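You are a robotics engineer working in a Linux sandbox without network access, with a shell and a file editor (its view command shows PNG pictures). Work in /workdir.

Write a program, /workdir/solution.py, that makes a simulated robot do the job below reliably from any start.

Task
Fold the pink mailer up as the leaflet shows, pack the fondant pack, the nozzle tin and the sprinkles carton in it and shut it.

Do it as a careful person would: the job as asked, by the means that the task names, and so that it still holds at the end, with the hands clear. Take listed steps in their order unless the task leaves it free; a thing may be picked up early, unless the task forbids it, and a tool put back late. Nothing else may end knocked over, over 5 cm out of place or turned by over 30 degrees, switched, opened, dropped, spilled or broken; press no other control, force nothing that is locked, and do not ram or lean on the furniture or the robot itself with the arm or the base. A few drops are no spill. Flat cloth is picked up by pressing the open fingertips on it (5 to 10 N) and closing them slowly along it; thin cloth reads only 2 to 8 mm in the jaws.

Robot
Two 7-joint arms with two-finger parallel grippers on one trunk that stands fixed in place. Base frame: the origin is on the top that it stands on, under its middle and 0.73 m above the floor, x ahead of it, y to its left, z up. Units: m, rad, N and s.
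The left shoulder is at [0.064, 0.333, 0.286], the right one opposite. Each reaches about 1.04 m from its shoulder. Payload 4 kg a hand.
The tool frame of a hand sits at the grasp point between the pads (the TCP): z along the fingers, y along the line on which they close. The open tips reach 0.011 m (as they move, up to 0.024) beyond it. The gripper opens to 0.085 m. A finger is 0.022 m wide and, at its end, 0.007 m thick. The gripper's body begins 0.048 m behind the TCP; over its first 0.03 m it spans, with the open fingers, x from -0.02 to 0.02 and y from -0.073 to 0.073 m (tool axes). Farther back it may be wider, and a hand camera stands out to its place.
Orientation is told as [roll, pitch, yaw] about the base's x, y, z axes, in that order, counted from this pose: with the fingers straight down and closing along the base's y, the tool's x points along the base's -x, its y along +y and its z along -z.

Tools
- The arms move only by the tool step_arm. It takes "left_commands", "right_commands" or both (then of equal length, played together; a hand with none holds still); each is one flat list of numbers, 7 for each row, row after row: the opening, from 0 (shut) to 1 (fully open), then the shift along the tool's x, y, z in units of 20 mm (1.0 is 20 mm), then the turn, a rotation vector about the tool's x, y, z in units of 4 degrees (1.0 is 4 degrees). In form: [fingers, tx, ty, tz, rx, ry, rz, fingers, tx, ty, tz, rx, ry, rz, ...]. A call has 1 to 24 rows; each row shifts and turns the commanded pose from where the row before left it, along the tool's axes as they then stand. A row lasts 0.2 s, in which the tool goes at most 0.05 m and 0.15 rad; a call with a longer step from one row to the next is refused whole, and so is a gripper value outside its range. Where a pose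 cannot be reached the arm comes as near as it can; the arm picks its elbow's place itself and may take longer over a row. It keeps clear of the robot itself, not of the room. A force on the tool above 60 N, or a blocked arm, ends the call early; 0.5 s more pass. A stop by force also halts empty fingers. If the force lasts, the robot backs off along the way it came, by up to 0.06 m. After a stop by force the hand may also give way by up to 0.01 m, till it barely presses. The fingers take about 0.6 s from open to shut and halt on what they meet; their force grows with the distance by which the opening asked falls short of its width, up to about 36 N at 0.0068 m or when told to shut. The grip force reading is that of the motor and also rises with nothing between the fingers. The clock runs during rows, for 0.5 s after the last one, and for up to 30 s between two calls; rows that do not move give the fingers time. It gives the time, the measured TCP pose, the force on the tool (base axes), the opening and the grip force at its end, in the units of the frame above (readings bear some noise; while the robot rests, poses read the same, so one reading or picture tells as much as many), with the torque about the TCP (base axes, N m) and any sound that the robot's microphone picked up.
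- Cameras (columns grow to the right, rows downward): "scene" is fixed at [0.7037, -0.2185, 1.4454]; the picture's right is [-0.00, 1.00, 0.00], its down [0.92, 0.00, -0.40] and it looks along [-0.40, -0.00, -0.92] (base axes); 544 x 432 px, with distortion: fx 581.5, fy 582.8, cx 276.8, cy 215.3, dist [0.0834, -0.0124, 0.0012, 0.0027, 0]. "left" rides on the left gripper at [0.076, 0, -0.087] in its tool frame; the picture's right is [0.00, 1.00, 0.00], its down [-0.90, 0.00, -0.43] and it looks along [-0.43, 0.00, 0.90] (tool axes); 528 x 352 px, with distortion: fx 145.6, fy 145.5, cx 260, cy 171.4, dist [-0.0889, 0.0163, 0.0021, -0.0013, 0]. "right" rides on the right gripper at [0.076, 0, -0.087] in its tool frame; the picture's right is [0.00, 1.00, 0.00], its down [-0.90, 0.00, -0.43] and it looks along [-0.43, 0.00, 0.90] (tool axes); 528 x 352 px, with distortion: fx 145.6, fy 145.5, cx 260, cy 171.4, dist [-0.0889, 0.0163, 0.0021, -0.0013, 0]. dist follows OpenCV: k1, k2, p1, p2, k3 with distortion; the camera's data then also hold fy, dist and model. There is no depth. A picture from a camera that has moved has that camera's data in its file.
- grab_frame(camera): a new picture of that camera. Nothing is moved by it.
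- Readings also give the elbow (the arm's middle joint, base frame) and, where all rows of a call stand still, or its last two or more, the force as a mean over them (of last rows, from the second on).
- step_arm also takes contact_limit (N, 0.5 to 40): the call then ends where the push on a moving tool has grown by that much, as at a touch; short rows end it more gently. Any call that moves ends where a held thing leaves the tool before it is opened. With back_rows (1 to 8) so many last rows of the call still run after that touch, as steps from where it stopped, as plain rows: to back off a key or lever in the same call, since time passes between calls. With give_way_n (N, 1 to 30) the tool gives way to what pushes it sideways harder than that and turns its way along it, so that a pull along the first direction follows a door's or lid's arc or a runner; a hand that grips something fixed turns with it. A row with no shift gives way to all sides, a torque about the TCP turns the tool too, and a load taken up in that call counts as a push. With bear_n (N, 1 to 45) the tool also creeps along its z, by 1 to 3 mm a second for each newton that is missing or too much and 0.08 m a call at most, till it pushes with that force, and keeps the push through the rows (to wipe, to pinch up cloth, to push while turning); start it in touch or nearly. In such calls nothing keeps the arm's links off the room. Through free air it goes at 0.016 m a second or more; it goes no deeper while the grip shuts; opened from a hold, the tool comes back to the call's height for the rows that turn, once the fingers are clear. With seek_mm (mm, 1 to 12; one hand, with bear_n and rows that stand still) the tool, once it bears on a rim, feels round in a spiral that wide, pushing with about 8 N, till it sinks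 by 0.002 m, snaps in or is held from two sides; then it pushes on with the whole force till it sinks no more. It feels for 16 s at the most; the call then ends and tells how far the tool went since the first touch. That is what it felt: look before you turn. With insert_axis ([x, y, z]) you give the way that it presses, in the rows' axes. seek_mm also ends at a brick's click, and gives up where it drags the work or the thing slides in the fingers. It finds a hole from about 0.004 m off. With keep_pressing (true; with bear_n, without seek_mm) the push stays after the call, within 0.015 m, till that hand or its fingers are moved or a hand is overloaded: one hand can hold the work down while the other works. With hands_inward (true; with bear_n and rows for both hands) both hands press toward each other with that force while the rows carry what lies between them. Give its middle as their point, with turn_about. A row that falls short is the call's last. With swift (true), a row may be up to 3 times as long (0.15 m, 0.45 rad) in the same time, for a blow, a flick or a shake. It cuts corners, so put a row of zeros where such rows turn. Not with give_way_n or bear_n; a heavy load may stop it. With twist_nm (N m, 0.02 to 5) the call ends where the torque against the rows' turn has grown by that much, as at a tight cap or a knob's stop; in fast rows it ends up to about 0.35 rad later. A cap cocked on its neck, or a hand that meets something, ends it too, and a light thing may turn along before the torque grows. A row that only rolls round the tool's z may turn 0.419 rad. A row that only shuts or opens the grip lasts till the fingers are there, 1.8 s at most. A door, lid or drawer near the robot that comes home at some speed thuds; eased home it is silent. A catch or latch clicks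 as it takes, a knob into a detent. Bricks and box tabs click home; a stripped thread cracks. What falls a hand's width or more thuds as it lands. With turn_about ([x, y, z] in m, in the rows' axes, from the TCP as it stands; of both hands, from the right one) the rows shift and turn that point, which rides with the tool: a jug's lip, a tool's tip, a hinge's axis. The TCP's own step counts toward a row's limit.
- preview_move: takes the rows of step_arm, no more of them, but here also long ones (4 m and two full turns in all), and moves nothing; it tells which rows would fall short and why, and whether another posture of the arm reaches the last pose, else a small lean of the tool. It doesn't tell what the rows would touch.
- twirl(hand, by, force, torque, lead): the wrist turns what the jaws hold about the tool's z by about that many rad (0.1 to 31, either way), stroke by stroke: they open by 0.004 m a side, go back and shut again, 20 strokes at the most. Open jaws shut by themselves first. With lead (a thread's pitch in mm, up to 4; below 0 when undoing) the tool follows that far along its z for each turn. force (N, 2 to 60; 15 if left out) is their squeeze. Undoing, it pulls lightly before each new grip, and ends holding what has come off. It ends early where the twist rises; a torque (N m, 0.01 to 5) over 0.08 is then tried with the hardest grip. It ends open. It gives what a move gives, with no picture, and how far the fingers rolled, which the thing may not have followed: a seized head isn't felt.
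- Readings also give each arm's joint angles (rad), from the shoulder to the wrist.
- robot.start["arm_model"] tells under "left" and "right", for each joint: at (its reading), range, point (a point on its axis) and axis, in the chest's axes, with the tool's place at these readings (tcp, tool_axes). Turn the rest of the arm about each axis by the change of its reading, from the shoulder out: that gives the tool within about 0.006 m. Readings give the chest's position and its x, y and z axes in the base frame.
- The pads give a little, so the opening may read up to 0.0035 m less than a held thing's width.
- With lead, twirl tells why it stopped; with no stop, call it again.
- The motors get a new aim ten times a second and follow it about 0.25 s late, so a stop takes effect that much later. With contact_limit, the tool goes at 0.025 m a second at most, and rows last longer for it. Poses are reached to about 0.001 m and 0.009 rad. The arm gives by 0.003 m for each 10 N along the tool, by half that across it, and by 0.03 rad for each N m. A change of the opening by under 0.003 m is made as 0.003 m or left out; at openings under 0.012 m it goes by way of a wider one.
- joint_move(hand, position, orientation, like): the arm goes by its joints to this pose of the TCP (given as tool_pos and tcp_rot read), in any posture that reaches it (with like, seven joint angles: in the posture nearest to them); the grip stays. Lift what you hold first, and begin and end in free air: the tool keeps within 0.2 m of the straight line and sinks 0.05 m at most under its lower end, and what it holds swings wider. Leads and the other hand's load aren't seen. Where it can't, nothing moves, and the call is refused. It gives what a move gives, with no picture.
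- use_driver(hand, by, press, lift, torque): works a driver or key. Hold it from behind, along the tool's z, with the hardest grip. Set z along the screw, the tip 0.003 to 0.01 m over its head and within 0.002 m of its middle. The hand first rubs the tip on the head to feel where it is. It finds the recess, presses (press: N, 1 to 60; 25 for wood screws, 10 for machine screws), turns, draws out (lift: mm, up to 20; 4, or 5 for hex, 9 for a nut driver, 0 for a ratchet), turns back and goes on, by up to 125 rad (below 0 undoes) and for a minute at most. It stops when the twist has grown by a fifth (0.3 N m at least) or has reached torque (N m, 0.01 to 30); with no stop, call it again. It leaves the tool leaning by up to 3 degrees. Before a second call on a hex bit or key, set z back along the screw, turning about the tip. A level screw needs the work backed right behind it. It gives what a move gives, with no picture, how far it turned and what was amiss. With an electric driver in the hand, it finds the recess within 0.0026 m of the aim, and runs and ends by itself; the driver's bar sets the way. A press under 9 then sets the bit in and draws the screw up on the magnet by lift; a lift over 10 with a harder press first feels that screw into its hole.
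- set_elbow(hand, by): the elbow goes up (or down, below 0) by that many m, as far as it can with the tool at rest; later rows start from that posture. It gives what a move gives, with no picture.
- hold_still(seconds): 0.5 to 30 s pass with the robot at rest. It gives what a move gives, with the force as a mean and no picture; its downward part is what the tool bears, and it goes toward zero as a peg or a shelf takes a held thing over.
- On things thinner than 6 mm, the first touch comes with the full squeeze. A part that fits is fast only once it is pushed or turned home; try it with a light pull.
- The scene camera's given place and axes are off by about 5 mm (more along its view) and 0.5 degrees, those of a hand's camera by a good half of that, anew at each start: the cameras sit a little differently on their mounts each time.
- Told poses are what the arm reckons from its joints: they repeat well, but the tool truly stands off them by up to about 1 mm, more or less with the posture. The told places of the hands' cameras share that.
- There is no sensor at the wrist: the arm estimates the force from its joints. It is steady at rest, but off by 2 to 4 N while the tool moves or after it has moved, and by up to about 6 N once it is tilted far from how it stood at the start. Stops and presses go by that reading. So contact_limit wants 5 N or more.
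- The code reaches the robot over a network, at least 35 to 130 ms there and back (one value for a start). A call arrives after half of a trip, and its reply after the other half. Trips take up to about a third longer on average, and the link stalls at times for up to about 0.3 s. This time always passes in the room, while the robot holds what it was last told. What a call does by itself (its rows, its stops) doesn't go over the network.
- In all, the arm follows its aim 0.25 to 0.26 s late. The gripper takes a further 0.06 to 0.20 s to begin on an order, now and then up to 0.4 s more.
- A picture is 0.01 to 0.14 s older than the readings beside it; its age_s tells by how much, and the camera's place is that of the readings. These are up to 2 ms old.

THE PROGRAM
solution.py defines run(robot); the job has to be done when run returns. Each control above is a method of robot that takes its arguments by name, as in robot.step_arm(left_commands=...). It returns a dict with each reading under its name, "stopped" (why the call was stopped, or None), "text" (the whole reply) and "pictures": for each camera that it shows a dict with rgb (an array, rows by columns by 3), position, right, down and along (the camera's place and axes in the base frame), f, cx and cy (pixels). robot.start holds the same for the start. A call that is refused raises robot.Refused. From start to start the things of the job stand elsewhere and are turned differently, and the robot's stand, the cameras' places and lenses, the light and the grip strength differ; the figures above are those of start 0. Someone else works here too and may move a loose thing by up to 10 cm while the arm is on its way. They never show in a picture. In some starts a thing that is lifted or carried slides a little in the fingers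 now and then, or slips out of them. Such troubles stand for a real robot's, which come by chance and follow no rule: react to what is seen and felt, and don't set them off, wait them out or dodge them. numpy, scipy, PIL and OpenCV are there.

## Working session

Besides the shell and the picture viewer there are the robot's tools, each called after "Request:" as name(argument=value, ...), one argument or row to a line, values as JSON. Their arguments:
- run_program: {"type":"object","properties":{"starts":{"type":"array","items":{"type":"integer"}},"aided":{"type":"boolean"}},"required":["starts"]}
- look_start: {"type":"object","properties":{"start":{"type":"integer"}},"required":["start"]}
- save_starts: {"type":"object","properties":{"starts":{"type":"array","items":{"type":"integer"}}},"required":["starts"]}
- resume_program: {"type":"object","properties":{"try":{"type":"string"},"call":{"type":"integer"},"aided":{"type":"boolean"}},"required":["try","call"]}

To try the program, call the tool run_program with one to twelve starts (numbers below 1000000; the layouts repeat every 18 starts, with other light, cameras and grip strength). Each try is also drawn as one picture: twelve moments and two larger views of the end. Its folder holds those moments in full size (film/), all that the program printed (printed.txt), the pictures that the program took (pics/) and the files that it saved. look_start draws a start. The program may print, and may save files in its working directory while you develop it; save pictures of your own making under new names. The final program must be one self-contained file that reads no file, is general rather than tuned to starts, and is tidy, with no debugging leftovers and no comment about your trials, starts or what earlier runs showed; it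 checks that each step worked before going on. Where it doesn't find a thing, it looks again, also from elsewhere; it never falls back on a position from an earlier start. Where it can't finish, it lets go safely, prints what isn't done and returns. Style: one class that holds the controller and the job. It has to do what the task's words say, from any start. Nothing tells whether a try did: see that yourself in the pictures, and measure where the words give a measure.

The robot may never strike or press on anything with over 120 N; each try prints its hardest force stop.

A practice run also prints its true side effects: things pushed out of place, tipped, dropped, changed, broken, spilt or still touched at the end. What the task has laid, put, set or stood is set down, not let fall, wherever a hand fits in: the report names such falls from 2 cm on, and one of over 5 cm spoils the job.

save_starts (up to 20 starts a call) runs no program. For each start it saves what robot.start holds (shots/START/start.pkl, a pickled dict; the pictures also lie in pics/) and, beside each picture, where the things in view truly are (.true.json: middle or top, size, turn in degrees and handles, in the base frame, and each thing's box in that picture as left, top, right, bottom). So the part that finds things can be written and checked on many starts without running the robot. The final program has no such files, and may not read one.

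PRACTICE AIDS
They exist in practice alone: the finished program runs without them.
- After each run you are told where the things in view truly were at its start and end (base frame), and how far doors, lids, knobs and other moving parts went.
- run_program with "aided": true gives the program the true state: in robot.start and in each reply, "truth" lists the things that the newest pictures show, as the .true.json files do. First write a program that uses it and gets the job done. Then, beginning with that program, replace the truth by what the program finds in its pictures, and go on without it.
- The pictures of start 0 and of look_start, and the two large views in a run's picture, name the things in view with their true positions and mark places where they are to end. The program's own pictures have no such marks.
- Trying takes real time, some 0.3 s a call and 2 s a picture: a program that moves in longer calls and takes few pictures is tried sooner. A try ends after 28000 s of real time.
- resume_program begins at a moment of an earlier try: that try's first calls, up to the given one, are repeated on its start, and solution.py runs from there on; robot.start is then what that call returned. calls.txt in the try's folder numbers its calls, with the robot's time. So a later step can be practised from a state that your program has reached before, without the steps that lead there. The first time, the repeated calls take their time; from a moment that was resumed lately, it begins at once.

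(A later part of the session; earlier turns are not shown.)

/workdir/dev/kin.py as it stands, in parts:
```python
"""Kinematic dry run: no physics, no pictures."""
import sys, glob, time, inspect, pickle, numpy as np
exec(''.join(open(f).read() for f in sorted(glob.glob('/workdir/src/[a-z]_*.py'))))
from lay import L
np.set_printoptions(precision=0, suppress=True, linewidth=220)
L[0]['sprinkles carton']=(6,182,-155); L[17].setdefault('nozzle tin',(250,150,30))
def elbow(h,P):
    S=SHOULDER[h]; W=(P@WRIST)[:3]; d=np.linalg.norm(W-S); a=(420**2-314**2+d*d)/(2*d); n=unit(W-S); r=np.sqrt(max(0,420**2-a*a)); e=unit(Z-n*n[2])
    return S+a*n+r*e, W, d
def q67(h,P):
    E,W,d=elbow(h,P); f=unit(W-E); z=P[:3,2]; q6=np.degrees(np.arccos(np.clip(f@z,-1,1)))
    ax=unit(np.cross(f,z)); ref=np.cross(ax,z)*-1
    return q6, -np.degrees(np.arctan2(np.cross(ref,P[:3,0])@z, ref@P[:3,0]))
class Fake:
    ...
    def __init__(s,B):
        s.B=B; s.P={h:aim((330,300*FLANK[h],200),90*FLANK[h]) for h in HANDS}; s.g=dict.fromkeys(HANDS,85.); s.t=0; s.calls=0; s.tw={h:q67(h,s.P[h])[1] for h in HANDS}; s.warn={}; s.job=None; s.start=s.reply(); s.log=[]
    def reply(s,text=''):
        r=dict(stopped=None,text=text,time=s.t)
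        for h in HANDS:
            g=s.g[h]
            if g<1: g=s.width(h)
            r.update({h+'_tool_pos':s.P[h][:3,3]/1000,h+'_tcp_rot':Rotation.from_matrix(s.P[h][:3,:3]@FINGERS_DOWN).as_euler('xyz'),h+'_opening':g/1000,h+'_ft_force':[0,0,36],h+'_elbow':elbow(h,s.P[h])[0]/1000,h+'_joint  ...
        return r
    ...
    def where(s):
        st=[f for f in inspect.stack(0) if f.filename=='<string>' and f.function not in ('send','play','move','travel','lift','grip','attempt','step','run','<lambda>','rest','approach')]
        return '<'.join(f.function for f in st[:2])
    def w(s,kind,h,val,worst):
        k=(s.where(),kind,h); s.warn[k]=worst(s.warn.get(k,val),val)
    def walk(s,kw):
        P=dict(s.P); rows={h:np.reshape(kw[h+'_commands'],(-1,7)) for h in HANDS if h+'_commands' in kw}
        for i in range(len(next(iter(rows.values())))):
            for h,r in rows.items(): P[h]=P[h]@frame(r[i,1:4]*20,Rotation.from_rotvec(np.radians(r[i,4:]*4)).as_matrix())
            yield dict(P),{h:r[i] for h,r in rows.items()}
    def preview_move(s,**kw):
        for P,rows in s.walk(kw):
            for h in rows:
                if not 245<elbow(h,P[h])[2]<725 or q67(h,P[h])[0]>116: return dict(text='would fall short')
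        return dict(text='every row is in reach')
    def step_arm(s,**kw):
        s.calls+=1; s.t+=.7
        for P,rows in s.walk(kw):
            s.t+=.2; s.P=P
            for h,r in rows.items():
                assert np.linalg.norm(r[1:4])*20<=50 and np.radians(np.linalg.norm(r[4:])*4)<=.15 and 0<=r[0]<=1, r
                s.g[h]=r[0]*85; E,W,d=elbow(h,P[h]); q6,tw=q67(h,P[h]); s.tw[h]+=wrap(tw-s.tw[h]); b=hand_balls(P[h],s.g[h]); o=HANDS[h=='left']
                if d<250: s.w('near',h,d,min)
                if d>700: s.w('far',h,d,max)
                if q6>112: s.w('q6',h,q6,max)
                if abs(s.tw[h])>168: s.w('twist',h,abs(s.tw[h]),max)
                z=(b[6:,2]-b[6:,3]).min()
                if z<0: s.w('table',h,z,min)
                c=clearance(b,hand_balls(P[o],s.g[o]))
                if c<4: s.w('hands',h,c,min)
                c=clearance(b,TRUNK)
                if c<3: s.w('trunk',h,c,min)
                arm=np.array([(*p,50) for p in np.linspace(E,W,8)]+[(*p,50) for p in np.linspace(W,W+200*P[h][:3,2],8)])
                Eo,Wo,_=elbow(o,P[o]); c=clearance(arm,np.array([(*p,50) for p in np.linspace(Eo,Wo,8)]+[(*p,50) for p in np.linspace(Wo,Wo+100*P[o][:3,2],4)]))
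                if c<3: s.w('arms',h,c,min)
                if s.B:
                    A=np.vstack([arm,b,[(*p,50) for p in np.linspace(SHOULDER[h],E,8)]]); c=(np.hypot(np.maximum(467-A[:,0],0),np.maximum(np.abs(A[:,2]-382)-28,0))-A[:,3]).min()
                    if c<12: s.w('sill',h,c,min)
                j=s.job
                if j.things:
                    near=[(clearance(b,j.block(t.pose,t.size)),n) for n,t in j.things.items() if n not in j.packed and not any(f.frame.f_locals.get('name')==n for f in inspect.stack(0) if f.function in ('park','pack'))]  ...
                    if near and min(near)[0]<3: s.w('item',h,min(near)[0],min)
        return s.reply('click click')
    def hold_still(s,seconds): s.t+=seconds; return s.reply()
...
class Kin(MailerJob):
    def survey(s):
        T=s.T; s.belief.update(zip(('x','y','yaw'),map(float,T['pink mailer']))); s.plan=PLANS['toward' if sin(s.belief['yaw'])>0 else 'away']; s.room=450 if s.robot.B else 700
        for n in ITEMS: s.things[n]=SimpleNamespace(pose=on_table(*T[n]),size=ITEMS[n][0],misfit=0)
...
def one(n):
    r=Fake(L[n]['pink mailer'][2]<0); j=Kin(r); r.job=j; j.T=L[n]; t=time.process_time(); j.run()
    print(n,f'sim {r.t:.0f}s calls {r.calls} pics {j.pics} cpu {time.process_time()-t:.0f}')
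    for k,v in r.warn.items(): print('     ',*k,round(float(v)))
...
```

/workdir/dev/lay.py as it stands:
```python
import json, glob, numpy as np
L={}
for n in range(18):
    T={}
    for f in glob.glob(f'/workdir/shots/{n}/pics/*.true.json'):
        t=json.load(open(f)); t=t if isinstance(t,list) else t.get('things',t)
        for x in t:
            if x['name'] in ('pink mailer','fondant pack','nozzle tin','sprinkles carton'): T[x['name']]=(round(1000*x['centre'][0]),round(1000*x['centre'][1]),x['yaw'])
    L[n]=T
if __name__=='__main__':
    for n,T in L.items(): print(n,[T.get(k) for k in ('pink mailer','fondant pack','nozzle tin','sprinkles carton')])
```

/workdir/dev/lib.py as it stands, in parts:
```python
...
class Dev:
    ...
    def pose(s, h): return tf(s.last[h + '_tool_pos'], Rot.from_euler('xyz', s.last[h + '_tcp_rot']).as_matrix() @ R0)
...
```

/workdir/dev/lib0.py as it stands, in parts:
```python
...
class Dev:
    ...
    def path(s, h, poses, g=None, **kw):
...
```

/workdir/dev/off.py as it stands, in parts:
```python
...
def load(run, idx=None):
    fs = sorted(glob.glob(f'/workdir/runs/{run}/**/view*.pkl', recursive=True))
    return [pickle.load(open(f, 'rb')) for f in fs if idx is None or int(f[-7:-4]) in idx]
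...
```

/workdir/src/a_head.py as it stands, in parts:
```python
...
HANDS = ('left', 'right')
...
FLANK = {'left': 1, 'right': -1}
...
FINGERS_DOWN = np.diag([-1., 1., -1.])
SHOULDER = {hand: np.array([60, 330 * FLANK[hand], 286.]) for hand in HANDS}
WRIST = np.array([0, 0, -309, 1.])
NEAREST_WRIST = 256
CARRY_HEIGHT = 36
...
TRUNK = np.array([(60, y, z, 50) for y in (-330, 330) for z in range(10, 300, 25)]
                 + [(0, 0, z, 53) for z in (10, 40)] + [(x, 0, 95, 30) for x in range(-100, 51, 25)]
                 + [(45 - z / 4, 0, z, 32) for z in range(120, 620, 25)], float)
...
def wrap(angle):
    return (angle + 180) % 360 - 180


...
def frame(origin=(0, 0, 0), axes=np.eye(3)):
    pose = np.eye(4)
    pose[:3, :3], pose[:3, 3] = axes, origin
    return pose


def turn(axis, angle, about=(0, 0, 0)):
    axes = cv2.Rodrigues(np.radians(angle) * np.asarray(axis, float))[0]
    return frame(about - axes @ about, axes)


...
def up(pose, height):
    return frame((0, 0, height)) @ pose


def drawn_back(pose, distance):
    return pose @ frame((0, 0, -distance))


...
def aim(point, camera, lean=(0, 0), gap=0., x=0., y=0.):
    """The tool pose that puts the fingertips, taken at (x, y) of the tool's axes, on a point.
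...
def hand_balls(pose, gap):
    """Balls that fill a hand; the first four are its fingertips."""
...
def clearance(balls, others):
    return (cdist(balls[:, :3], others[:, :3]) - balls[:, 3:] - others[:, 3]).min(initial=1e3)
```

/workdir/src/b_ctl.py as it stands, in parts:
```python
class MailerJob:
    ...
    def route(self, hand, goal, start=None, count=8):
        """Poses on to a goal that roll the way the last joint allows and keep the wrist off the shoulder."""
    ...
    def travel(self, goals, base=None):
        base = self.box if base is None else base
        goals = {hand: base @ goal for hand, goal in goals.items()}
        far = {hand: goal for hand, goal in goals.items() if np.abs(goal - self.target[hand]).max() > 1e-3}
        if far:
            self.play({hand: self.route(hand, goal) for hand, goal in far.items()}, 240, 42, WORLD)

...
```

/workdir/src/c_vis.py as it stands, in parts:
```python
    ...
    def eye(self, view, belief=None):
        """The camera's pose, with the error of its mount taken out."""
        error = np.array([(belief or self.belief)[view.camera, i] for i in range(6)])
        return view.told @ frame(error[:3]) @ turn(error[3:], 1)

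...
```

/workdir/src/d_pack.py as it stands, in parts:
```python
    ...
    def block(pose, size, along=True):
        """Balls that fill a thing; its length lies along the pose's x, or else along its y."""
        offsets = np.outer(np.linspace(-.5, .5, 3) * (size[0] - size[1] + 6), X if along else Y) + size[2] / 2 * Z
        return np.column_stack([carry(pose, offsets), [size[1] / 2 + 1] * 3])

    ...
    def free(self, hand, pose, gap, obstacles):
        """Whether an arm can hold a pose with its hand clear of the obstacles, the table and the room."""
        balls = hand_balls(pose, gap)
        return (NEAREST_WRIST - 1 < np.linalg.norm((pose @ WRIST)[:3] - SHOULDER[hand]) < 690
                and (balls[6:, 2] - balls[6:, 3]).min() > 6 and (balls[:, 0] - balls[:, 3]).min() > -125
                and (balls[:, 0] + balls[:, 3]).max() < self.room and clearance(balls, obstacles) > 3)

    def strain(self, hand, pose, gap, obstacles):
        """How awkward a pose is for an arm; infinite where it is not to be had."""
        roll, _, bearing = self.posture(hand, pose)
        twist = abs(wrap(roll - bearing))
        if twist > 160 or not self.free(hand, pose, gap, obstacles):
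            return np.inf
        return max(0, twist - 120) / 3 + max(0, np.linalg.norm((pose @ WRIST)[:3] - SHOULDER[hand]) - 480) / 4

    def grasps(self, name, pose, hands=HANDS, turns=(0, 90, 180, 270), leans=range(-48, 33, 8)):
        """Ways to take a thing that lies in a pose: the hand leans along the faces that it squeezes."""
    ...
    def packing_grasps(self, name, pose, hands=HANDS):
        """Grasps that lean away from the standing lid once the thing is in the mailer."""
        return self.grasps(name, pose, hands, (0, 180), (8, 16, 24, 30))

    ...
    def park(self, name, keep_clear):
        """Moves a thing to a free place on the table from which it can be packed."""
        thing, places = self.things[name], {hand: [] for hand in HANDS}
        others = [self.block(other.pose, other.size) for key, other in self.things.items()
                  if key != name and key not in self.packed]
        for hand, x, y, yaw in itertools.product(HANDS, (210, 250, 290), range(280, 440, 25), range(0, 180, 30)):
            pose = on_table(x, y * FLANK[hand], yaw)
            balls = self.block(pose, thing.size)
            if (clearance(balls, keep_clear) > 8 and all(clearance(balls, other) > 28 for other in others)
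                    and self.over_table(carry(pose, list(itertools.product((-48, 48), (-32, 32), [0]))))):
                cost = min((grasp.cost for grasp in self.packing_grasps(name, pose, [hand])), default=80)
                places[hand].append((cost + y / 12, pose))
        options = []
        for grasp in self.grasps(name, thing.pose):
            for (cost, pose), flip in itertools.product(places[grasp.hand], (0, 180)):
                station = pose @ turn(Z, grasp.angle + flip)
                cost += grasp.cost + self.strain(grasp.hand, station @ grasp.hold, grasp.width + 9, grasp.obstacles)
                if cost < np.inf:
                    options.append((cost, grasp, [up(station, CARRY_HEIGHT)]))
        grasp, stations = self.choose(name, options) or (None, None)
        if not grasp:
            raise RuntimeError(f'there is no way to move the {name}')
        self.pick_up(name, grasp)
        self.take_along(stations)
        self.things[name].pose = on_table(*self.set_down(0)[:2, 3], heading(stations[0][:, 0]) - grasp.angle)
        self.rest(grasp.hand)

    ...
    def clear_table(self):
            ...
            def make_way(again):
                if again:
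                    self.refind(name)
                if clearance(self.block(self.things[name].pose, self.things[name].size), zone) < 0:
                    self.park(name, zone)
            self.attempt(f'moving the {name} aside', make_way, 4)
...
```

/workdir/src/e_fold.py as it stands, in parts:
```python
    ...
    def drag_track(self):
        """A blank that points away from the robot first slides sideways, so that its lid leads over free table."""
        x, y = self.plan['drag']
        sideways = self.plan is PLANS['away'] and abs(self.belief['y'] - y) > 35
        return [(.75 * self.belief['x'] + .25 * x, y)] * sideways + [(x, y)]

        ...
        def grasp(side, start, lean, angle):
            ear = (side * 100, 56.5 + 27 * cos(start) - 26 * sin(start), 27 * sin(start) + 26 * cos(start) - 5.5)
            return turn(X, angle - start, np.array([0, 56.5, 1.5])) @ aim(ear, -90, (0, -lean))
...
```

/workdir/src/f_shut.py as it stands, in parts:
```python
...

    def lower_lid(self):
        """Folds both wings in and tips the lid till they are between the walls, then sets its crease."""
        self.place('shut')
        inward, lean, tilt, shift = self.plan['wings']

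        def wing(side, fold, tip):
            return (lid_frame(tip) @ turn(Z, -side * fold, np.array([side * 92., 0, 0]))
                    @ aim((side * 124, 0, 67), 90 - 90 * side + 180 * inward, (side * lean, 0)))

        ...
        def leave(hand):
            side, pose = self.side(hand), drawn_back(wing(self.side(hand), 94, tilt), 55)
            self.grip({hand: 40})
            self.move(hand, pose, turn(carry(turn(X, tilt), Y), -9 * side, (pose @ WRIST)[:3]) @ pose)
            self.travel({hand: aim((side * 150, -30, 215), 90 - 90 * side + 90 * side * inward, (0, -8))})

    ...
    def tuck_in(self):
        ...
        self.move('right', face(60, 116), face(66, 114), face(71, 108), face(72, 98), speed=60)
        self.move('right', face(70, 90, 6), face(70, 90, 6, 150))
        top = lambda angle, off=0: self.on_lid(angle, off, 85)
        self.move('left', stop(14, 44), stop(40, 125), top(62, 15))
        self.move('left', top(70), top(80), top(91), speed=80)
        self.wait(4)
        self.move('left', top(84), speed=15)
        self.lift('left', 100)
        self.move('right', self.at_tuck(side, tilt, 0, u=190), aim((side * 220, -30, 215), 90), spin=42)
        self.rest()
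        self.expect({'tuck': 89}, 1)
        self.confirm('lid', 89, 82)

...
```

```bash
cd /workdir; python3 - <<'E'
import re
def sub(f,a,b):
    s=open(f).read(); assert a in s,(f,a); open(f,'w').write(s.replace(a,b))
sub('src/e_fold.py',"return [(.75 * self.belief['x'] + .25 * x, y)] * sideways + [(x, y)]","return [(.75 * self.belief['x'] + .25 * x, y), (x, y)] if sideways else [(x, y)]")
sub('src/d_pack.py',"""                cost += grasp.cost + self.strain(grasp.hand, station @ grasp.hold, grasp.width + 9, grasp.obstacles)
                if cost < np.inf:
                    options.append((cost, grasp, [up(station, CARRY_HEIGHT)]))""","""                strain = self.strain(grasp.hand, station @ grasp.hold, grasp.width + 9, grasp.obstacles)
                if strain < np.inf:
                    options.append((cost + grasp.cost + strain, grasp, [up(station, CARRY_HEIGHT)]))""")
sub('src/d_pack.py',"""                if clearance(self.block(self.things[name].pose, self.things[name].size), zone) < 0:
                    self.park(name, zone)""","""                thing = self.things[name]
                handy = any(grasp.cost < 12 for grasp in self.packing_grasps(name, thing.pose))
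                if not handy or clearance(self.block(thing.pose, thing.size), zone) < 0:
                    self.park(name, zone)""")
sub('src/f_shut.py',"aim((side * 220, -30, 215), 90), spin=42)","self.beside(side), spin=42)")
sub('src/f_shut.py',"self.travel({hand: aim((side * 150, -30, 215), 90 - 90 * side + 90 * side * inward, (0, -8))})","self.travel({hand: self.beside(side)})")
sub('src/f_shut.py',"    def lower_lid(self):","""    def beside(self, side):
        return aim((side * 150, -30, 215), 90 - 90 * side + 90 * side * self.plan['wings'][0], (0, -8))

    def lower_lid(self):""")
E
cd dev; (python3 kin.py 0 1 2 3 4 5 6 7 8 > /tmp/k1 2>&1 &  python3 kin.py 9 10 11 12 13 14 15 16 17 > /tmp/k2 2>&1; wait); cat /tmp/k1 /tmp/k2 | grep -v "fold_back_ear<crease_side hands"
```

```text
   pick noz at [305. 212.] left angle 0 lean 8 cost 0 for park
   pick fon at [ 109. -622.] right angle 0 lean 8 cost 0 for pack
   pick noz at [290. 280.] left angle 0 lean 8 cost 0 for pack
Trouble while packing the sprinkles carton: there is no way to move the sprinkles carton.
The mailer is folded, packed and shut.
0 sim 451s calls 231 pics 80 cpu 13
   pick spr at [215. 180.] left angle 180 lean 8 cost 0 for park
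   pick fon at [ 189. -457.] right angle 0 lean 16 cost 4 for pack
   pick noz at [237. 309.] left angle 180 lean 16 cost 4 for pack
   pick spr at [290. 405.] left angle 180 lean 8 cost 0 for pack
The mailer is folded, packed and shut.
1 sim 473s calls 243 pics 80 cpu 9
   pick noz at [321. 142.] left angle 0 lean 8 cost 0 for park
   pick spr at [111. 137.] right angle 0 lean 8 cost 5 for park
   pick fon at [ 224. -478.] right angle 0 lean 24 cost 8 for park
   pick fon at [ 210. -280.] right angle 0 lean 24 cost 8 for pack
   pick noz at [290. 280.] left angle 0 lean 8 cost 0 for pack
   pick spr at [ 290. -355.] right angle 0 lean 8 cost 0 for pack
The mailer is folded, packed and shut.
2 sim 521s calls 270 pics 82 cpu 10
   pick noz at [275. 118.] left angle 180 lean 8 cost 0 for park
   pick fon at [ 156. -602.] right angle 180 lean 8 cost 0 for pack
   pick noz at [290. 280.] left angle 180 lean 8 cost 0 for pack
Trouble while packing the sprinkles carton: there is no way to move the sprinkles carton.
The mailer is folded, packed and shut.
3 sim 449s calls 230 pics 80 cpu 12
   pick noz at [185. 181.] left angle 0 lean 24 cost 8 for park
   pick fon at [ 220. -449.] right angle 180 lean 24 cost 8 for pack
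   pick noz at [290. 280.] left angle 0 lean 8 cost 0 for pack
   pick spr at [206. 336.] left angle 180 lean 24 cost 8 for pack
The mailer is folded, packed and shut.
4 sim 473s calls 244 pics 80 cpu 6
   pick spr at [ 282. -186.] right angle 0 lean 8 cost 0 for park
   pick fon at [  0. 550.] left angle 180 lean 8 cost 0 for pack
   pick noz at [ 107. -192.] left angle 180 lean -8 cost 10 for park
   pick noz at [290. 280.] left angle 0 lean 8 cost 0 for pack
   pick spr at [ 290. -280.] right angle 0 lean 8 cost 0 for pack
The mailer is folded, packed and shut.
5 sim 544s calls 273 pics 89 cpu 10
      drag<fold_front twist right 194
      raise_back<first_end sill left 6
      raise_back<first_end sill right 6
      raise_outer<first_end twist right 266
      latch<first_end twist right 223
      take_front<second_end hands right -8
      take_front<second_end arms right -14
      take_front<second_end sill right -46
      raise_outer<second_end twist left 243
      latch<second_end twist left 216
      lower_lid sill left -12
      lower_lid sill right -12
      lower_lid twist left 182
      lower_lid twist right 182
      leave<lower_lid twist left 182
      leave<lower_lid near left 249
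      leave<lower_lid twist right 182
      leave<lower_lid near right 249
      tuck_in sill left 0
      tuck_in sill right -43
      pinch<tuck_in sill right -19
      tuck_in twist right 205
   pick spr at [ 142. -210.] right angle 0 lean 24 cost 8 for park
   pick fon at [296. 324.] left angle 0 lean 16 cost 4 for park
   pick fon at [290. 280.] left angle 0 lean 8 cost 0 for pack
Trouble while packing the nozzle tin: there is no way to move the nozzle tin.
   pick spr at [ 290. -305.] right angle 0 lean 8 cost 0 for park
   pick spr at [ 290. -280.] right angle 0 lean 8 cost 0 for park
   pick spr at [ 290. -280.] right angle 0 lean 8 cost 0 for park
Trouble while packing the sprinkles carton: there is no way to pack the sprinkles carton.
The mailer is folded, packed and shut.
6 sim 538s calls 268 pics 88 cpu 20
      drag<fold_front twist right 190
      raise_back<first_end sill left 6
      raise_back<first_end sill right 6
      raise_outer<first_end twist right 266
      latch<first_end twist right 223
      take_front<second_end hands right -8
      take_front<second_end arms right -14
      take_front<second_end sill right -46
      raise_outer<second_end twist left 243
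      latch<second_end twist left 216
      lower_lid sill right -12
      lower_lid sill left 11
      lower_lid twist left 182
      lower_lid twist right 182
      leave<lower_lid twist left 182
      leave<lower_lid near left 249
      leave<lower_lid twist right 182
      leave<lower_lid near right 249
      tuck_in sill left 0
      tuck_in sill right -43
      pinch<tuck_in sill right -19
      tuck_in twist right 205
      tuck_in item right -7
   pick spr at [  3. 222.] right angle 0 lean 32 cost 19 for park
   pick fon at [ 239. -417.] right angle 0 lean 24 cost 8 for park
   pick fon at [ 210. -280.] right angle 0 lean 24 cost 8 for pack
   pick noz at [232. 281.] left angle 0 lean 30 cost 11 for pack
   pick spr at [ 290. -355.] right angle 0 lean 8 cost 0 for pack
The mailer is folded, packed and shut.
7 sim 479s calls 251 pics 77 cpu 16
   pick noz at [157. 322.] right angle 0 lean -48 cost 28 for park
   pick fon at [ 187. -383.] right angle 0 lean 24 cost 8 for pack
   pick noz at [ 290. -355.] right angle 0 lean 8 cost 0 for pack
Trouble while packing the sprinkles carton: there is no way to move the sprinkles carton.
The mailer is folded, packed and shut.
8 sim 474s calls 234 pics 80 cpu 22
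      pick_up<park twist right 193
      take_along<park twist right 532
      take_along<park trunk right -80
      take_along<park near right 37
      set_down<park twist right 538
      park<make_way twist right 550
      park<make_way near right 244
   pick spr at [ 372. -106.] right angle 180 lean -16 cost 12 for park
Trouble while moving the nozzle tin aside: there is no way to move the nozzle tin.
Trouble while moving the nozzle tin aside: there is no way to move the nozzle tin.
Trouble while moving the nozzle tin aside: there is no way to move the nozzle tin.
Trouble while moving the nozzle tin aside: there is no way to move the nozzle tin.
Trouble while clearing the table: moving the nozzle tin aside keeps failing.
Trouble while moving the nozzle tin aside: there is no way to move the nozzle tin.
Trouble while moving the nozzle tin aside: there is no way to move the nozzle tin.
Trouble while moving the nozzle tin aside: there is no way to move the nozzle tin.
Trouble while moving the nozzle tin aside: there is no way to move the nozzle tin.
Trouble while clearing the table: moving the nozzle tin aside keeps failing.
Trouble while moving the nozzle tin aside: there is no way to move the nozzle tin.
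Trouble while moving the nozzle tin aside: there is no way to move the nozzle tin.
Trouble while moving the nozzle tin aside: there is no way to move the nozzle tin.
Trouble while moving the nozzle tin aside: there is no way to move the nozzle tin.
Trouble while clearing the table: moving the nozzle tin aside keeps failing.
Stopped: clearing the table keeps failing. Not done: clearing the table; folding the front wall; creasing the ears and inner wall of an end; creasing the ears and inner wall of an end; locking the first end; locking the second end; packing the fondant pack; packing the nozzle tin; packing the sprinkles carton; lowering the lid; tucking the lid in.
9 sim 24s calls 13 pics 28 cpu 10
      take_along<park twist right 235
      set_down<park twist right 209
      park<make_way twist right 208
   pick noz at [ 130. -185.] right angle 180 lean 24 cost 8 for park
   pick fon at [107. 545.] left angle 180 lean 8 cost 0 for pack
   pick noz at [ 290. -305.] right angle 180 lean 8 cost 0 for pack
   pick spr at [ 70. -95.] right angle 0 lean 8 cost 0 for pack
The mailer is folded, packed and shut.
10 sim 510s calls 253 pics 84 cpu 12
      drag<fold_front twist right 183
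      raise_back<first_end sill left 6
      raise_back<first_end sill right 6
      raise_outer<first_end twist right 266
      latch<first_end twist right 223
      take_front<second_end hands right -8
      take_front<second_end arms right -14
      take_front<second_end sill right -46
      raise_outer<second_end twist left 243
      latch<second_end twist left 216
      lower_lid sill left -12
      lower_lid sill right -12
      lower_lid twist left 182
      lower_lid twist right 182
      leave<lower_lid twist left 182
      leave<lower_lid near left 249
      leave<lower_lid twist right 182
      leave<lower_lid near right 249
      tuck_in sill left 0
      tuck_in sill right -43
      pinch<tuck_in sill right -19
      tuck_in twist right 205
   pick noz at [233. 140.] left angle 0 lean 8 cost 0 for park
   pick spr at [ 56. 107.] right angle 180 lean 8 cost 0 for park
   pick fon at [ 279. -536.] right angle 180 lean -16 cost 12 for park
   pick fon at [ 290. -280.] right angle 0 lean 8 cost 0 for pack
   pick noz at [290. 280.] left angle 0 lean 8 cost 0 for pack
   pick spr at [ 290. -430.] right angle 180 lean 8 cost 0 for pack
The mailer is folded, packed and shut.
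11 sim 520s calls 269 pics 82 cpu 10
      take_along<park twist right 233
      set_down<park twist right 212
      park<pack twist right 211
   pick noz at [267. 231.] left angle 180 lean 8 cost 0 for park
   pick spr at [112.  65.] left angle 180 lean 0 cost 7 for park
   pick fon at [ 175. -571.] right angle 180 lean 8 cost 0 for pack
   pick noz at [290. 280.] left angle 180 lean 8 cost 0 for pack
   pick spr at [290. 430.] left angle 180 lean 8 cost 0 for pack
The mailer is folded, packed and shut.
12 sim 499s calls 260 pics 85 cpu 8
   pick noz at [278. 151.] left angle 0 lean 8 cost 0 for park
   pick spr at [ 98. 193.] right angle 180 lean 8 cost 9 for park
   pick fon at [ 231. -525.] right angle 0 lean 8 cost 0 for park
   pick fon at [ 250. -430.] right angle 0 lean 8 cost 0 for park
   pick fon at [ 250. -430.] right angle 0 lean 8 cost 0 for park
Trouble while packing the fondant pack: there is no way to pack the fondant pack.
   pick noz at [290. 280.] left angle 0 lean 8 cost 0 for pack
   pick spr at [ 290. -355.] right angle 180 lean 8 cost 0 for pack
The mailer is folded, packed and shut.
13 sim 538s calls 279 pics 84 cpu 12
   pick spr at [ -2. 147.] left angle 0 lean 32 cost 12 for park
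   pick fon at [ 194. -414.] right angle 0 lean 30 cost 11 for pack
   pick noz at [212. 267.] left angle 0 lean -48 cost 35 for park
   pick noz at [290. 405.] left angle 0 lean 8 cost 0 for park
   pick noz at [290. 405.] left angle 0 lean 8 cost 0 for park
Trouble while packing the nozzle tin: there is no way to pack the nozzle tin.
   pick spr at [290. 305.] left angle 0 lean 8 cost 0 for pack
The mailer is folded, packed and shut.
14 sim 501s calls 260 pics 79 cpu 17
      pick_up<park near left 239
      pick_up<park twist left 194
      take_along<park twist left 185
      set_down<park twist left 184
      park<pack twist left 175
      park<pack near left 245
   pick spr at [231. 184.] left angle 180 lean 16 cost 4 for park
   pick noz at [128. 203.] left angle 0 lean 24 cost 8 for park
   pick fon at [ 253. -387.] right angle 180 lean 16 cost 4 for pack
   pick noz at [290. 355.] left angle 0 lean 8 cost 0 for park
   pick noz at [290. 355.] left angle 0 lean 8 cost 0 for park
   pick noz at [290. 355.] left angle 0 lean 8 cost 0 for park
Trouble while packing the nozzle tin: there is no way to pack the nozzle tin.
   pick spr at [290. 280.] left angle 180 lean 8 cost 0 for pack
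The mailer is folded, packed and shut.
15 sim 537s calls 283 pics 88 cpu 20
   pick spr at [288. 183.] left angle 0 lean 8 cost 0 for park
   pick fon at [ 231. -495.] right angle 180 lean 16 cost 4 for pack
Trouble while packing the nozzle tin: there is no way to move the nozzle tin.
   pick spr at [290. 280.] left angle 0 lean 8 cost 0 for pack
The mailer is folded, packed and shut.
16 sim 441s calls 229 pics 80 cpu 21
   pick noz at [250. 150.] left angle 0 lean 8 cost 0 for park
   pick spr at [ 89. 131.] right angle 0 lean 8 cost 0 for park
   pick fon at [  82. -568.] right angle 0 lean 16 cost 4 for pack
   pick noz at [290. 280.] left angle 0 lean 8 cost 0 for pack
   pick spr at [ 250. -430.] right angle 0 lean 8 cost 0 for pack
The mailer is folded, packed and shut.
17 sim 490s calls 255 pics 81 cpu 15
```

```bash
cd /workdir/dev; cat > k2.py <<'E'
from kin import *
import collections
def why(s,hand,pose,gap,ob):
    b=hand_balls(pose,gap); d=np.linalg.norm((pose@WRIST)[:3]-SHOULDER[hand]); r=[]
    if not NEAREST_WRIST-1<d<690: r.append('dist')
    if (b[6:,2]-b[6:,3]).min()<=6: r.append('table')
    if (b[:,0]-b[:,3]).min()<=-125: r.append('rear')
    if (b[:,0]+b[:,3]).max()>=s.room: r.append('room')
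    if clearance(b,TRUNK)<=3: r.append('trunk')
    elif clearance(b,ob)<=3: r.append('obst')
    return '+'.join(r)
for n,name in ((0,'sprinkles carton'),(3,'sprinkles carton'),(8,'sprinkles carton'),(8,'nozzle tin'),(6,'nozzle tin'),(9,'nozzle tin'),(16,'nozzle tin'),(7,'sprinkles carton')):
    r=Fake(L[n]['pink mailer'][2]<0); j=Kin(r); r.job=j; j.T=L[n]; j.survey(); t=j.things[name]; print(n,L[n][name])
    for g in j.grasps(name,t.pose):
        take=t.pose@turn(Z,g.angle)@g.hold; there=j.route(g.hand,up(drawn_back(take,20),35))
        print('   ',g.hand,g.angle,round(np.degrees(np.arcsin(-g.hold[0,2]))),round(g.cost),(take@WRIST)[:3],np.array(q67(g.hand,take)),[why(j,g.hand,p,g.gap,g.obstacles) for p in there+[up(take,36)]])
E
python3 k2.py
```

```text
0 (6, 182, -155)
    left 90 24 48 [ 62.  62. 306.] [26.  2.] ['', '', '', '', '', '', '', '', '']
    left 270 -32 73 [ 79.  26. 286.] [  36. -177.] ['', '', '', '', '', '', '', '', '']
    left 270 -24 68 [ 62.  62. 306.] [  26. -178.] ['', '', '', '', '', '', '', '', '']
    right 0 -40 61 [199. 272. 266.] [ 79. 142.] ['', '', '', '', '', '', '', '', '']
    right 0 -32 51 [165. 256. 292.] [ 70. 140.] ['', '', '', '', '', '', '', '', '']
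    right 0 -24 40 [128. 239. 312.] [ 62. 135.] ['', '', '', '', '', '', '', '', '']
    right 0 -16 30 [ 89. 221. 327.] [ 54. 129.] ['', '', '', '', '', '', '', '', '']
    right 0 -8 21 [ 48. 201. 335.] [ 47. 121.] ['', '', '', '', '', '', '', '', '']
    right 0 0 13 [  6. 182. 336.] [ 41. 109.] ['', '', '', '', '', 'trunk', '', '', '']
    right 0 8 6 [-36. 163. 335.] [38. 94.] ['', '', '', '', '', 'trunk', '', '', '']
    right 90 8 53 [ 25. 141. 328.] [  27. -154.] ['', '', '', '', '', 'trunk', '', '', '']
    right 90 16 56 [ 44. 101. 320.] [  15. -134.] ['', '', '', '', '', 'trunk', '', '', '']
    right 90 24 60 [ 62.  62. 306.] [ 10. -61.] ['', '', '', '', '', 'trunk', '', '', '']
    right 180 -8 14 [-36. 163. 335.] [ 38. -86.] ['', '', '', '', '', 'trunk', '', '', '']
    right 180 0 13 [  6. 182. 336.] [ 41. -71.] ['', '', '', '', '', '', '', '', '']
    right 180 8 13 [ 48. 201. 335.] [ 47. -59.] ['', '', '', '', '', '', '', '', '']
    right 180 16 22 [ 89. 221. 327.] [ 54. -51.] ['', '', '', '', '', '', '', '', '']
    right 180 24 31 [128. 239. 312.] [ 62. -45.] ['', '', '', '', '', '', '', '', '']
    right 180 32 41 [165. 256. 292.] [ 70. -40.] ['', '', '', '', '', '', '', '', '']
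    right 270 -40 64 [ 94.  -7. 260.] [ 37. 177.] ['', '', '', '', '', 'trunk', 'trunk', '', '']
    right 270 -32 60 [ 79.  26. 286.] [ 22. 164.] ['', '', '', '', '', 'trunk', 'trunk', '', '']
    right 270 -24 56 [ 62.  62. 306.] [ 10. 119.] ['', '', '', '', '', '', '', '', '']
    right 270 -16 52 [ 44. 101. 320.] [15. 46.] ['', '', '', '', '', '', '', '', '']
    right 270 -8 48 [ 25. 141. 328.] [27. 26.] ['', '', '', '', '', '', '', '', '']
    right 270 0 53 [  6. 182. 329.] [40. 19.] ['', '', '', '', '', '', '', '', '']
    right 270 8 60 [-13. 223. 328.] [54. 16.] ['', '', '', '', '', '', '', '', '']
    right 270 16 74 [-32. 263. 320.] [67. 14.] ['', '', '', '', '', '', '', '', '']
    right 270 24 88 [-50. 302. 306.] [81. 13.] ['', '', '', '', '', '', '', '', '']
    right 270 32 102 [-67. 338. 286.] [95. 13.] ['', '', '', '', '', '', 'trunk', 'dist', '']
3 (36, 175, 50.0)
    left 90 -48 80 [221.  20. 230.] [  51. -178.] ['', '', '', '', '', '', '', '', '']
    left 90 -40 76 [196.  41. 260.] [  42. -178.] ['', '', '', '', '', '', '', '', '']
    left 90 -32 71 [168.  65. 286.] [  33. -179.] ['', '', '', '', '', '', '', '', '']
    left 270 32 52 [168.  65. 286.] [33.  1.] ['', '', '', '', '', '', '', '', '']
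    right 0 -16 12 [-23. 105. 327.] [ 24. -80.] ['', '', '', '', '', '', '', '', '']
    right 0 -8 8 [  6. 140. 335.] [ 31. -56.] ['', '', '', '', '', '', '', '', '']
    right 0 0 11 [ 36. 175. 336.] [ 40. -43.] ['', '', '', '', '', '', '', '', '']
    right 90 -48 68 [221.  20. 230.] [ 46. 168.] ['', '', '', '', '', '', '', '', '']
    right 90 -40 64 [196.  41. 260.] [ 37. 157.] ['', '', '', '', '', '', '', '', '']
    right 90 -32 60 [168.  65. 286.] [ 29. 140.] ['', '', '', '', '', '', '', '', '']
    right 90 -24 56 [137.  90. 306.] [ 24. 114.] ['', '', '', '', '', '', '', '', '']
    right 90 -16 52 [104. 118. 320.] [25. 85.] ['', '', '', '', '', '', '', '', '']
    right 90 -8 48 [ 71. 146. 328.] [31. 62.] ['', '', '', '', '', '', '', '', '']
    right 90 0 51 [ 36. 175. 329.] [39. 47.] ['', '', '', '', '', '', '', '', '']
    right 90 8 55 [  1. 204. 328.] [49. 39.] ['', '', '', '', '', '', '', '', '']
    right 90 16 67 [-32. 232. 320.] [60. 34.] ['', '', '', '', '', '', '', '', '']
    right 90 24 79 [-65. 260. 306.] [71. 30.] ['', '', '', '', '', '', '', '', '']
    right 180 -8 31 [ 66. 210. 335.] [ 51. 145.] ['', '', '', '', '', '', '', '', '']
    right 180 0 17 [ 36. 175. 336.] [ 40. 137.] ['', '', '', '', '', '', '', '', '']
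    right 180 8 4 [  6. 140. 335.] [ 31. 124.] ['', '', '', '', '', '', '', '', '']
    right 180 16 7 [-23. 105. 327.] [ 24. 100.] ['', '', '', '', '', '', '', '', '']
    right 270 -24 94 [-65. 260. 306.] [  71. -150.] ['', '', '', '', '', 'trunk', '', '', '']
    right 270 -16 81 [-32. 232. 320.] [  60. -146.] ['', '', '', '', '', 'trunk', '', '', '']
    right 270 -8 68 [  1. 204. 328.] [  49. -141.] ['', '', '', '', '', 'trunk', '', '', '']
    right 270 0 55 [ 36. 175. 329.] [  39. -133.] ['', '', '', '', '', 'trunk', '', '', '']
    right 270 8 43 [ 71. 146. 328.] [  31. -118.] ['', '', '', '', '', 'trunk', '', '', '']
    right 270 16 45 [104. 118. 320.] [ 25. -95.] ['', '', '', '', '', '', '', '', '']
    right 270 24 48 [137.  90. 306.] [ 24. -66.] ['', '', '', '', '', '', '', '', '']
    right 270 32 52 [168.  65. 286.] [ 29. -40.] ['', '', '', '', '', '', '', '', '']
8 (91, 226, 119.0)
    left 180 32 12 [176.  72. 292.] [34.  0.] ['', '', '', '', '', '', '', '', '']
    right 0 -48 28 [210.  11. 235.] [ 44. 171.] ['', '', '', '', '', '', '', '', '']
    right 0 -40 24 [194.  40. 266.] [ 32. 158.] ['', '', '', '', '', '', '', '', '']
    right 0 -32 20 [176.  72. 292.] [ 22. 134.] ['', '', '', '', '', '', '', '', '']
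    right 0 -24 16 [156. 108. 312.] [19. 93.] ['', '', '', '', '', '', '', '', '']
    right 90 32 54 [-59. 143. 286.] [37. 56.] ['', '', '', '', '', '', '', '', '']
    right 180 8 19 [113. 186. 335.] [  35. -139.] ['', '', '', '', '', '', '', '', '']
    right 180 16 12 [135. 146. 327.] [  25. -121.] ['', '', '', '', '', '', '', '', '']
    right 180 24 14 [156. 108. 312.] [ 19. -87.] ['', '', '', '', '', '', '', '', '']
    right 180 32 17 [176.  72. 292.] [ 22. -46.] ['', '', '', '', '', '', '', '', '']
    right 270 -32 62 [-59. 143. 286.] [  37. -124.] ['', '', '', '', '', '', '', '', '']
8 (157, 322, 93.0)
    left 0 -48 41 [170.  76. 235.] [  39. -174.] ['', '', '', '', '', '', '', '', '']
    left 270 32 52 [329. 331. 286.] [30. -0.] ['', '', '', '', '', '', '', '', '']
    right 0 -48 28 [170.  76. 235.] [ 33. 171.] ['', '', '', '', '', '', '', '', '']
6 (14, -106, -70.0)
    left 0 0 4 [  14. -106.  336.] [31. 26.] ['', '', '', '', '', '', 'trunk', '', '']
    left 0 8 1 [  30. -149.  334.] [44. 20.] ['', '', '', '', '', '', '', '', '']
    left 0 16 15 [  45. -192.  326.] [56. 17.] ['', '', '', '', '', '', '', '', '']
    left 180 -16 36 [  45. -192.  326.] [  56. -163.] ['', '', '', '', '', 'trunk', 'trunk', '', '']
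9 (9, -92, -161.0)
    left 90 8 40 [  24. -135.  328.] [41. 20.] ['', '', '', '', '', 'trunk', 'trunk', '', '']
    left 90 16 51 [  38. -177.  320.] [53. 16.] ['', '', '', '', '', '', 'trunk', '', '']
    left 90 24 65 [  52. -217.  306.] [65. 15.] ['', '', '', '', '', '', '', '', '']
16 (33, 204, -58.0)
    left 0 32 12 [126.  55. 292.] [34.  1.] ['', '', '', '', '', '', '', '', '']
    right 0 -8 43 [  9. 243. 334.] [  57. -156.] ['', '', '', '', '', '', '', '', '']
    right 0 0 29 [ 33. 204. 336.] [  44. -151.] ['', '', '', '', '', '', '', '', '']
    right 0 8 14 [ 57. 165. 334.] [  32. -142.] ['', '', '', '', '', '', '', '', '']
    right 0 16 12 [ 81. 127. 326.] [  21. -122.] ['', '', '', '', '', '', '', '', '']
    right 0 24 15 [104.  90. 312.] [ 16. -79.] ['', '', '', '', '', '', '', '', '']
    right 0 32 18 [126.  55. 292.] [ 22. -35.] ['', '', '', '', '', '', '', '', '']
    right 90 -16 57 [-43. 157. 320.] [ 34. -92.] ['', '', '', '', '', '', '', '', '']
    right 90 -8 57 [ -5. 180. 328.] [ 37. -75.] ['', '', '', '', '', '', '', '', '']
    right 180 -48 28 [163.  -5. 235.] [ 46. 177.] ['', '', '', '', '', '', '', '', '']
    right 180 -40 24 [146.  23. 266.] [ 33. 166.] ['', '', '', '', '', '', '', '', '']
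    right 180 -32 20 [126.  55. 292.] [ 22. 145.] ['', '', '', '', '', '', '', '', '']
    right 180 -24 16 [104.  90. 312.] [ 16. 101.] ['', '', '', '', '', '', '', '', '']
    right 180 -16 12 [ 81. 127. 326.] [21. 58.] ['', '', '', '', '', '', '', '', '']
    right 180 -8 12 [ 57. 165. 334.] [32. 38.] ['', '', '', '', '', '', '', '', '']
    right 270 -8 69 [ 71. 228. 328.] [ 51. 129.] ['', '', '', '', '', '', '', '', '']
    right 270 0 58 [ 33. 204. 330.] [ 43. 119.] ['', '', '', '', '', '', '', '', '']
    right 270 8 49 [ -5. 180. 328.] [ 37. 105.] ['', '', '', '', '', '', '', '', '']
    right 270 16 49 [-43. 157. 320.] [34. 88.] ['', '', '', '', '', '', '', '', '']
7 (3, 222, -18.0)
    left 180 -48 39 [237. 146. 235.] [ 36. 168.] ['', '', '', '', '', '', '', '', '']
    right 0 -8 32 [-41. 236. 335.] [  54. -124.] ['', '', '', '', '', '', '', '', '']
    right 0 0 23 [  3. 222. 336.] [  47. -114.] ['', '', '', '', '', '', '', '', '']
    right 0 8 15 [ 47. 208. 335.] [  42. -101.] ['', '', '', '', '', '', '', '', '']
    right 0 16 16 [ 90. 194. 327.] [ 40. -86.] ['', '', '', '', '', '', '', '', '']
    right 0 24 17 [131. 180. 312.] [ 41. -70.] ['', '', '', '', '', '', '', '', '']
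    right 0 32 19 [170. 168. 292.] [ 44. -56.] ['', '', '', '', '', '', '', '', '']
    right 90 -24 56 [-38.  97. 306.] [ 14. -91.] ['', '', '', '', '', 'trunk', 'trunk', '', '']
    right 90 -16 52 [-25. 137. 320.] [ 21. -47.] ['', '', '', '', '', '', '', '', '']
    right 180 -48 36 [237. 146. 235.] [ 55. 144.] ['', '', '', '', '', '', '', '', '']
    right 180 -40 31 [206. 156. 266.] [ 49. 135.] ['', '', '', '', '', '', '', '', '']
    right 180 -32 27 [170. 168. 292.] [ 44. 124.] ['', '', '', '', '', '', '', '', '']
    right 180 -24 25 [131. 180. 312.] [ 41. 110.] ['', '', '', '', '', '', '', '', '']
    right 180 -16 24 [ 90. 194. 327.] [40. 94.] ['', '', '', '', '', '', '', '', '']
    right 180 -8 23 [ 47. 208. 335.] [42. 79.] ['', '', '', '', '', '', '', '', '']
    right 180 0 23 [  3. 222. 336.] [47. 66.] ['', '', '', '', '', '', '', '', '']
    right 180 8 24 [-41. 236. 335.] [54. 56.] ['', '', '', '', '', '', '', '', '']
    right 270 0 75 [  3. 222. 329.] [ 46. 156.] ['', '', '', '', '', '', '', '', '']
    right 270 8 60 [-11. 179. 328.] [ 33. 149.] ['', '', '', '', '', '', '', '', '']
    right 270 16 55 [-25. 137. 320.] [ 21. 133.] ['', '', '', '', '', '', '', '', '']
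    right 270 24 58 [-38.  97. 306.] [14. 89.] ['', '', '', '', '', '', '', '', '']
```

```bash
cd /workdir/dev; cat > ik.py <<'E'
import pickle, numpy as np, cv2
M=pickle.load(open('/workdir/shots/0/start.pkl','rb'))['arm_model']
def rot(a,t): return cv2.Rodrigues(a*t)[0]
class Arm:
    def __init__(s,h):
        m=M[h]; s.at=np.array(m['at']); s.p=1000*np.array(m['point'])+(0,0,286); s.a=np.array(m['axis']); s.a/=np.linalg.norm(s.a,axis=1)[:,None]
        s.t=1000*np.array(m['tcp'])+(0,0,286); s.R=np.array(m['tool_axes']).T; u,_,v=np.linalg.svd(s.R); s.R=u@v; s.lo,s.hi=np.array(m['range']).T
    def fk(s,q):
        R=np.eye(3); t=np.zeros(3); P=[]; A=[]
        for p,a,d in zip(s.p,s.a,q-s.at):
            P.append(R@p+t); A.append(R@a); r=rot(a,d); t=t+R@(p-r@p); R=R@r
        return R@s.t+t,R@s.R,np.array(P),np.array(A)
    def ik(s,q,T,n=40):
        q=q.copy()
        for i in range(n):
            t,R,P,A=s.fk(q); e=np.r_[(T[:3,3]-t)/1000,.5*cv2.Rodrigues(T[:3,:3]@R.T)[0].ravel()]
            if np.linalg.norm(e)<2e-4: break
            J=np.vstack([np.cross(A,(t-P)/1000).T,.5*A.T]); free=np.ones(7)
            for _ in range(3):
                Jf=J*free; dq=Jf.T@np.linalg.solve(Jf@Jf.T+1e-4*np.eye(6),e); dq*=min(1,.15/max(abs(dq).max(),1e-9)); bad=((q+dq>s.hi)&(q>=s.hi-1e-9))|((q+dq<s.lo)&(q<=s.lo+1e-9))
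                if not bad.any(): break
                free[bad]=0
            q=np.clip(q+dq,s.lo,s.hi)
        return q,1000*np.linalg.norm(e)
E
python3 - <<'E'
s=open('/workdir/dev/kin.py').read()
s=s.replace("from lay import L","from lay import L\nfrom ik import Arm\nARM={h:Arm(h) for h in HANDS}")
s=s.replace("s.tw={h:q67(h,s.P[h])[1] for h in HANDS};","s.q={h:s.home(h) for h in HANDS}; s.trace=None;")
s=s.replace("    def reply(s,text=''):","""    def home(s,h):
        q=np.array([0,.3,0,1.7,0,1.1,1.6*FLANK[h]]); q[6]*=-1; return ARM[h].ik(q,s.P[h],200)[0]
    def joint_move(s,hand,position,orientation,like):
        s.P[hand]=frame(1000*np.array(position),Rotation.from_euler('xyz',orientation).as_matrix()@FINGERS_DOWN); q=ARM[hand].ik(np.array(like),s.P[hand],200)[0]; s.t+=1+abs(q-s.q[hand]).max()*2; s.q[hand]=q; return s.reply()
    def reply(s,text=''):""")
s=s.replace("elbow(h,s.P[h])[0]/1000,h+'_joint angles':[0]*6+[-FLANK[h]*np.radians(s.tw[h])]","ARM[h].fk(s.q[h])[2][3]/1000,h+'_joint angles':list(s.q[h])")
a=s.index("    def preview_move"); b=s.index("    def step_arm")
s=s[:a]+"""    def preview_move(s,**kw):
        q=dict(s.q)
        for P,rows in s.walk(kw):
            for h in rows:
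                q[h],e=ARM[h].ik(q[h],P[h]); J=ARM[h].fk(q[h])[2]; O=ARM[HANDS[h=='left']].fk(q[HANDS[h=='left']])[2]
                A=np.array([(*p,45) for i in (1,3,5) for p in np.linspace(J[i],J[i+2] if i<5 else J[6],8)]); B=np.array([(*p,50) for i in (1,3) for p in np.linspace(O[i],O[i+2],8)])
                if e>2 or clearance(A,B)<3 or clearance(A,TRUNK[24:])<3: return dict(text='would fall short')
        return dict(text='every row is in reach')
"""+s[b:]
s=s.replace("E,W,d=elbow(h,P[h]); q6,tw=q67(h,P[h]); s.tw[h]+=wrap(tw-s.tw[h]);","old=s.q[h]; s.q[h],e=ARM[h].ik(old,P[h]); J=ARM[h].fk(s.q[h])[2]; E,W=J[3],J[5]; d=np.linalg.norm(W-SHOULDER[h]); q=np.degrees(s.q[h]);")
s=s.replace("""                if q6>112: s.w('q6',h,q6,max)
                if abs(s.tw[h])>168: s.w('twist',h,abs(s.tw[h]),max)
""","""                if e>1: s.w('SHORT',h,e,max)
                for i,lim in ((2,70),(4,165),(5,113),(6,168)):
                    if abs(q[i])>lim: s.w(f'q{i+1}',h,abs(q[i]),max)
                if abs(s.q[h]-old).max()>.6: s.w('jerk',h,np.degrees(abs(s.q[h]-old).max()),max)
""").replace("Eo,Wo,_=elbow(o,P[o]);","Eo,Wo=ARM[o].fk(s.q[o])[2][[3,5]];").replace("if d<250:","if d<247:")
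s=s.replace("        return s.reply('click click')","        if s.trace and s.trace in s.where(): print('  ',s.where(),*[(h[0],np.degrees(s.q[h]),ARM[h].fk(s.q[h])[2][3]) for h in rows])\n        return s.reply('click click')")
s=s.replace("r.job=j; j.T=L[n]; t=","r.job=j; r.trace=os.environ.get('TR'); j.T=L[n]; t=").replace("import sys,","import os, sys,")
open('/workdir/dev/kin.py','w').write(s)
E
python3 - <<'E'
import sys; sys.path.insert(0,'/workdir/dev')
from kin import *
for h,q in (('left',[0.54,0.74,-0.63,1.93,0.26,0.73,1.87]),('right',[-0.16,1.34,0.04,2.23,-1.4,1.54,-2.12])):
    t,R,P,A=ARM[h].fk(np.array(q)); print(t,P[3],P[5])
r=Fake(0); print({h:np.degrees(q) for h,q in r.q.items()})
E
grep -h "joint angles" /workdir/runs/042_start0/calls.txt | head -3; head -c 600 /workdir/runs/042_start0/calls.txt; python3 - <<'E'
import sys; sys.path.insert(0,'/workdir/dev')
from off import *
for n in (0,5,10,13,17):
    D=load(f'042_start{n}')
    print(n,[np.degrees(D[i]['last'][h+'_joint angles']).round().astype(int).tolist() for i in (0,11) for h in HANDS])
E
```

```text
[214. -13.  62.] [304. 191. 599.] [297. -13. 360.]
[335. -74.  97.] [ 464. -401.  382.] [ 334. -383.   96.]
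{'left': array([  3.,   1.,  -3., 122.,   0.,  57., -96.]), 'right': array([ -39.,   72., -128.,  121.,   53.,  110.,  175.])}
1 5.9 s step_arm
2 9.7 s step_arm
3 9.8 s grab_frame
4 10.1 s grab_frame
5 14.0 s step_arm
6 14.1 s grab_frame
7 14.3 s grab_frame
8 18.3 s step_arm
9 18.4 s grab_frame
10 18.6 s grab_frame
11 21.1 s step_arm
12 21.2 s grab_frame
13 21.5 s grab_frame
14 21.7 s grab_frame
0 [[53, 26, 4, 76, -2, 78, 131], [0, 32, 41, 76, -21, 79, -140], [55, 0, 50, 123, 0, 57, -95], [19, 1, 14, 122, -1, 57, -95]]
5 [[-3, 17, 31, 82, -9, 84, -146], [49, 25, 0, 84, 0, 71, 132], [21, 1, 15, 122, -1, 57, -95], [51, 0, 46, 124, 0, 56, -95]]
10 [[-3, 6, 32, 95, -3, 80, -145], [50, 23, 4, 80, -1, 78, 134], [31, 1, 26, 123, -1, 57, -95], [53, 0, 48, 123, 0, 56, -95]]
13 [[38, 45, 4, 34, -3, 101, 144], [2, 8, 34, 96, -5, 77, -148], [51, 0, 46, 124, 0, 56, -95], [31, 1, 26, 123, -1, 56, -95]]
17 [[37, 43, 1, 48, -1, 89, 144], [-24, 24, 19, 83, -8, 75, -136], [48, 0, 43, 124, 0, 56, -95], [7, 1, 1, 122, 0, 56, -96]]
```

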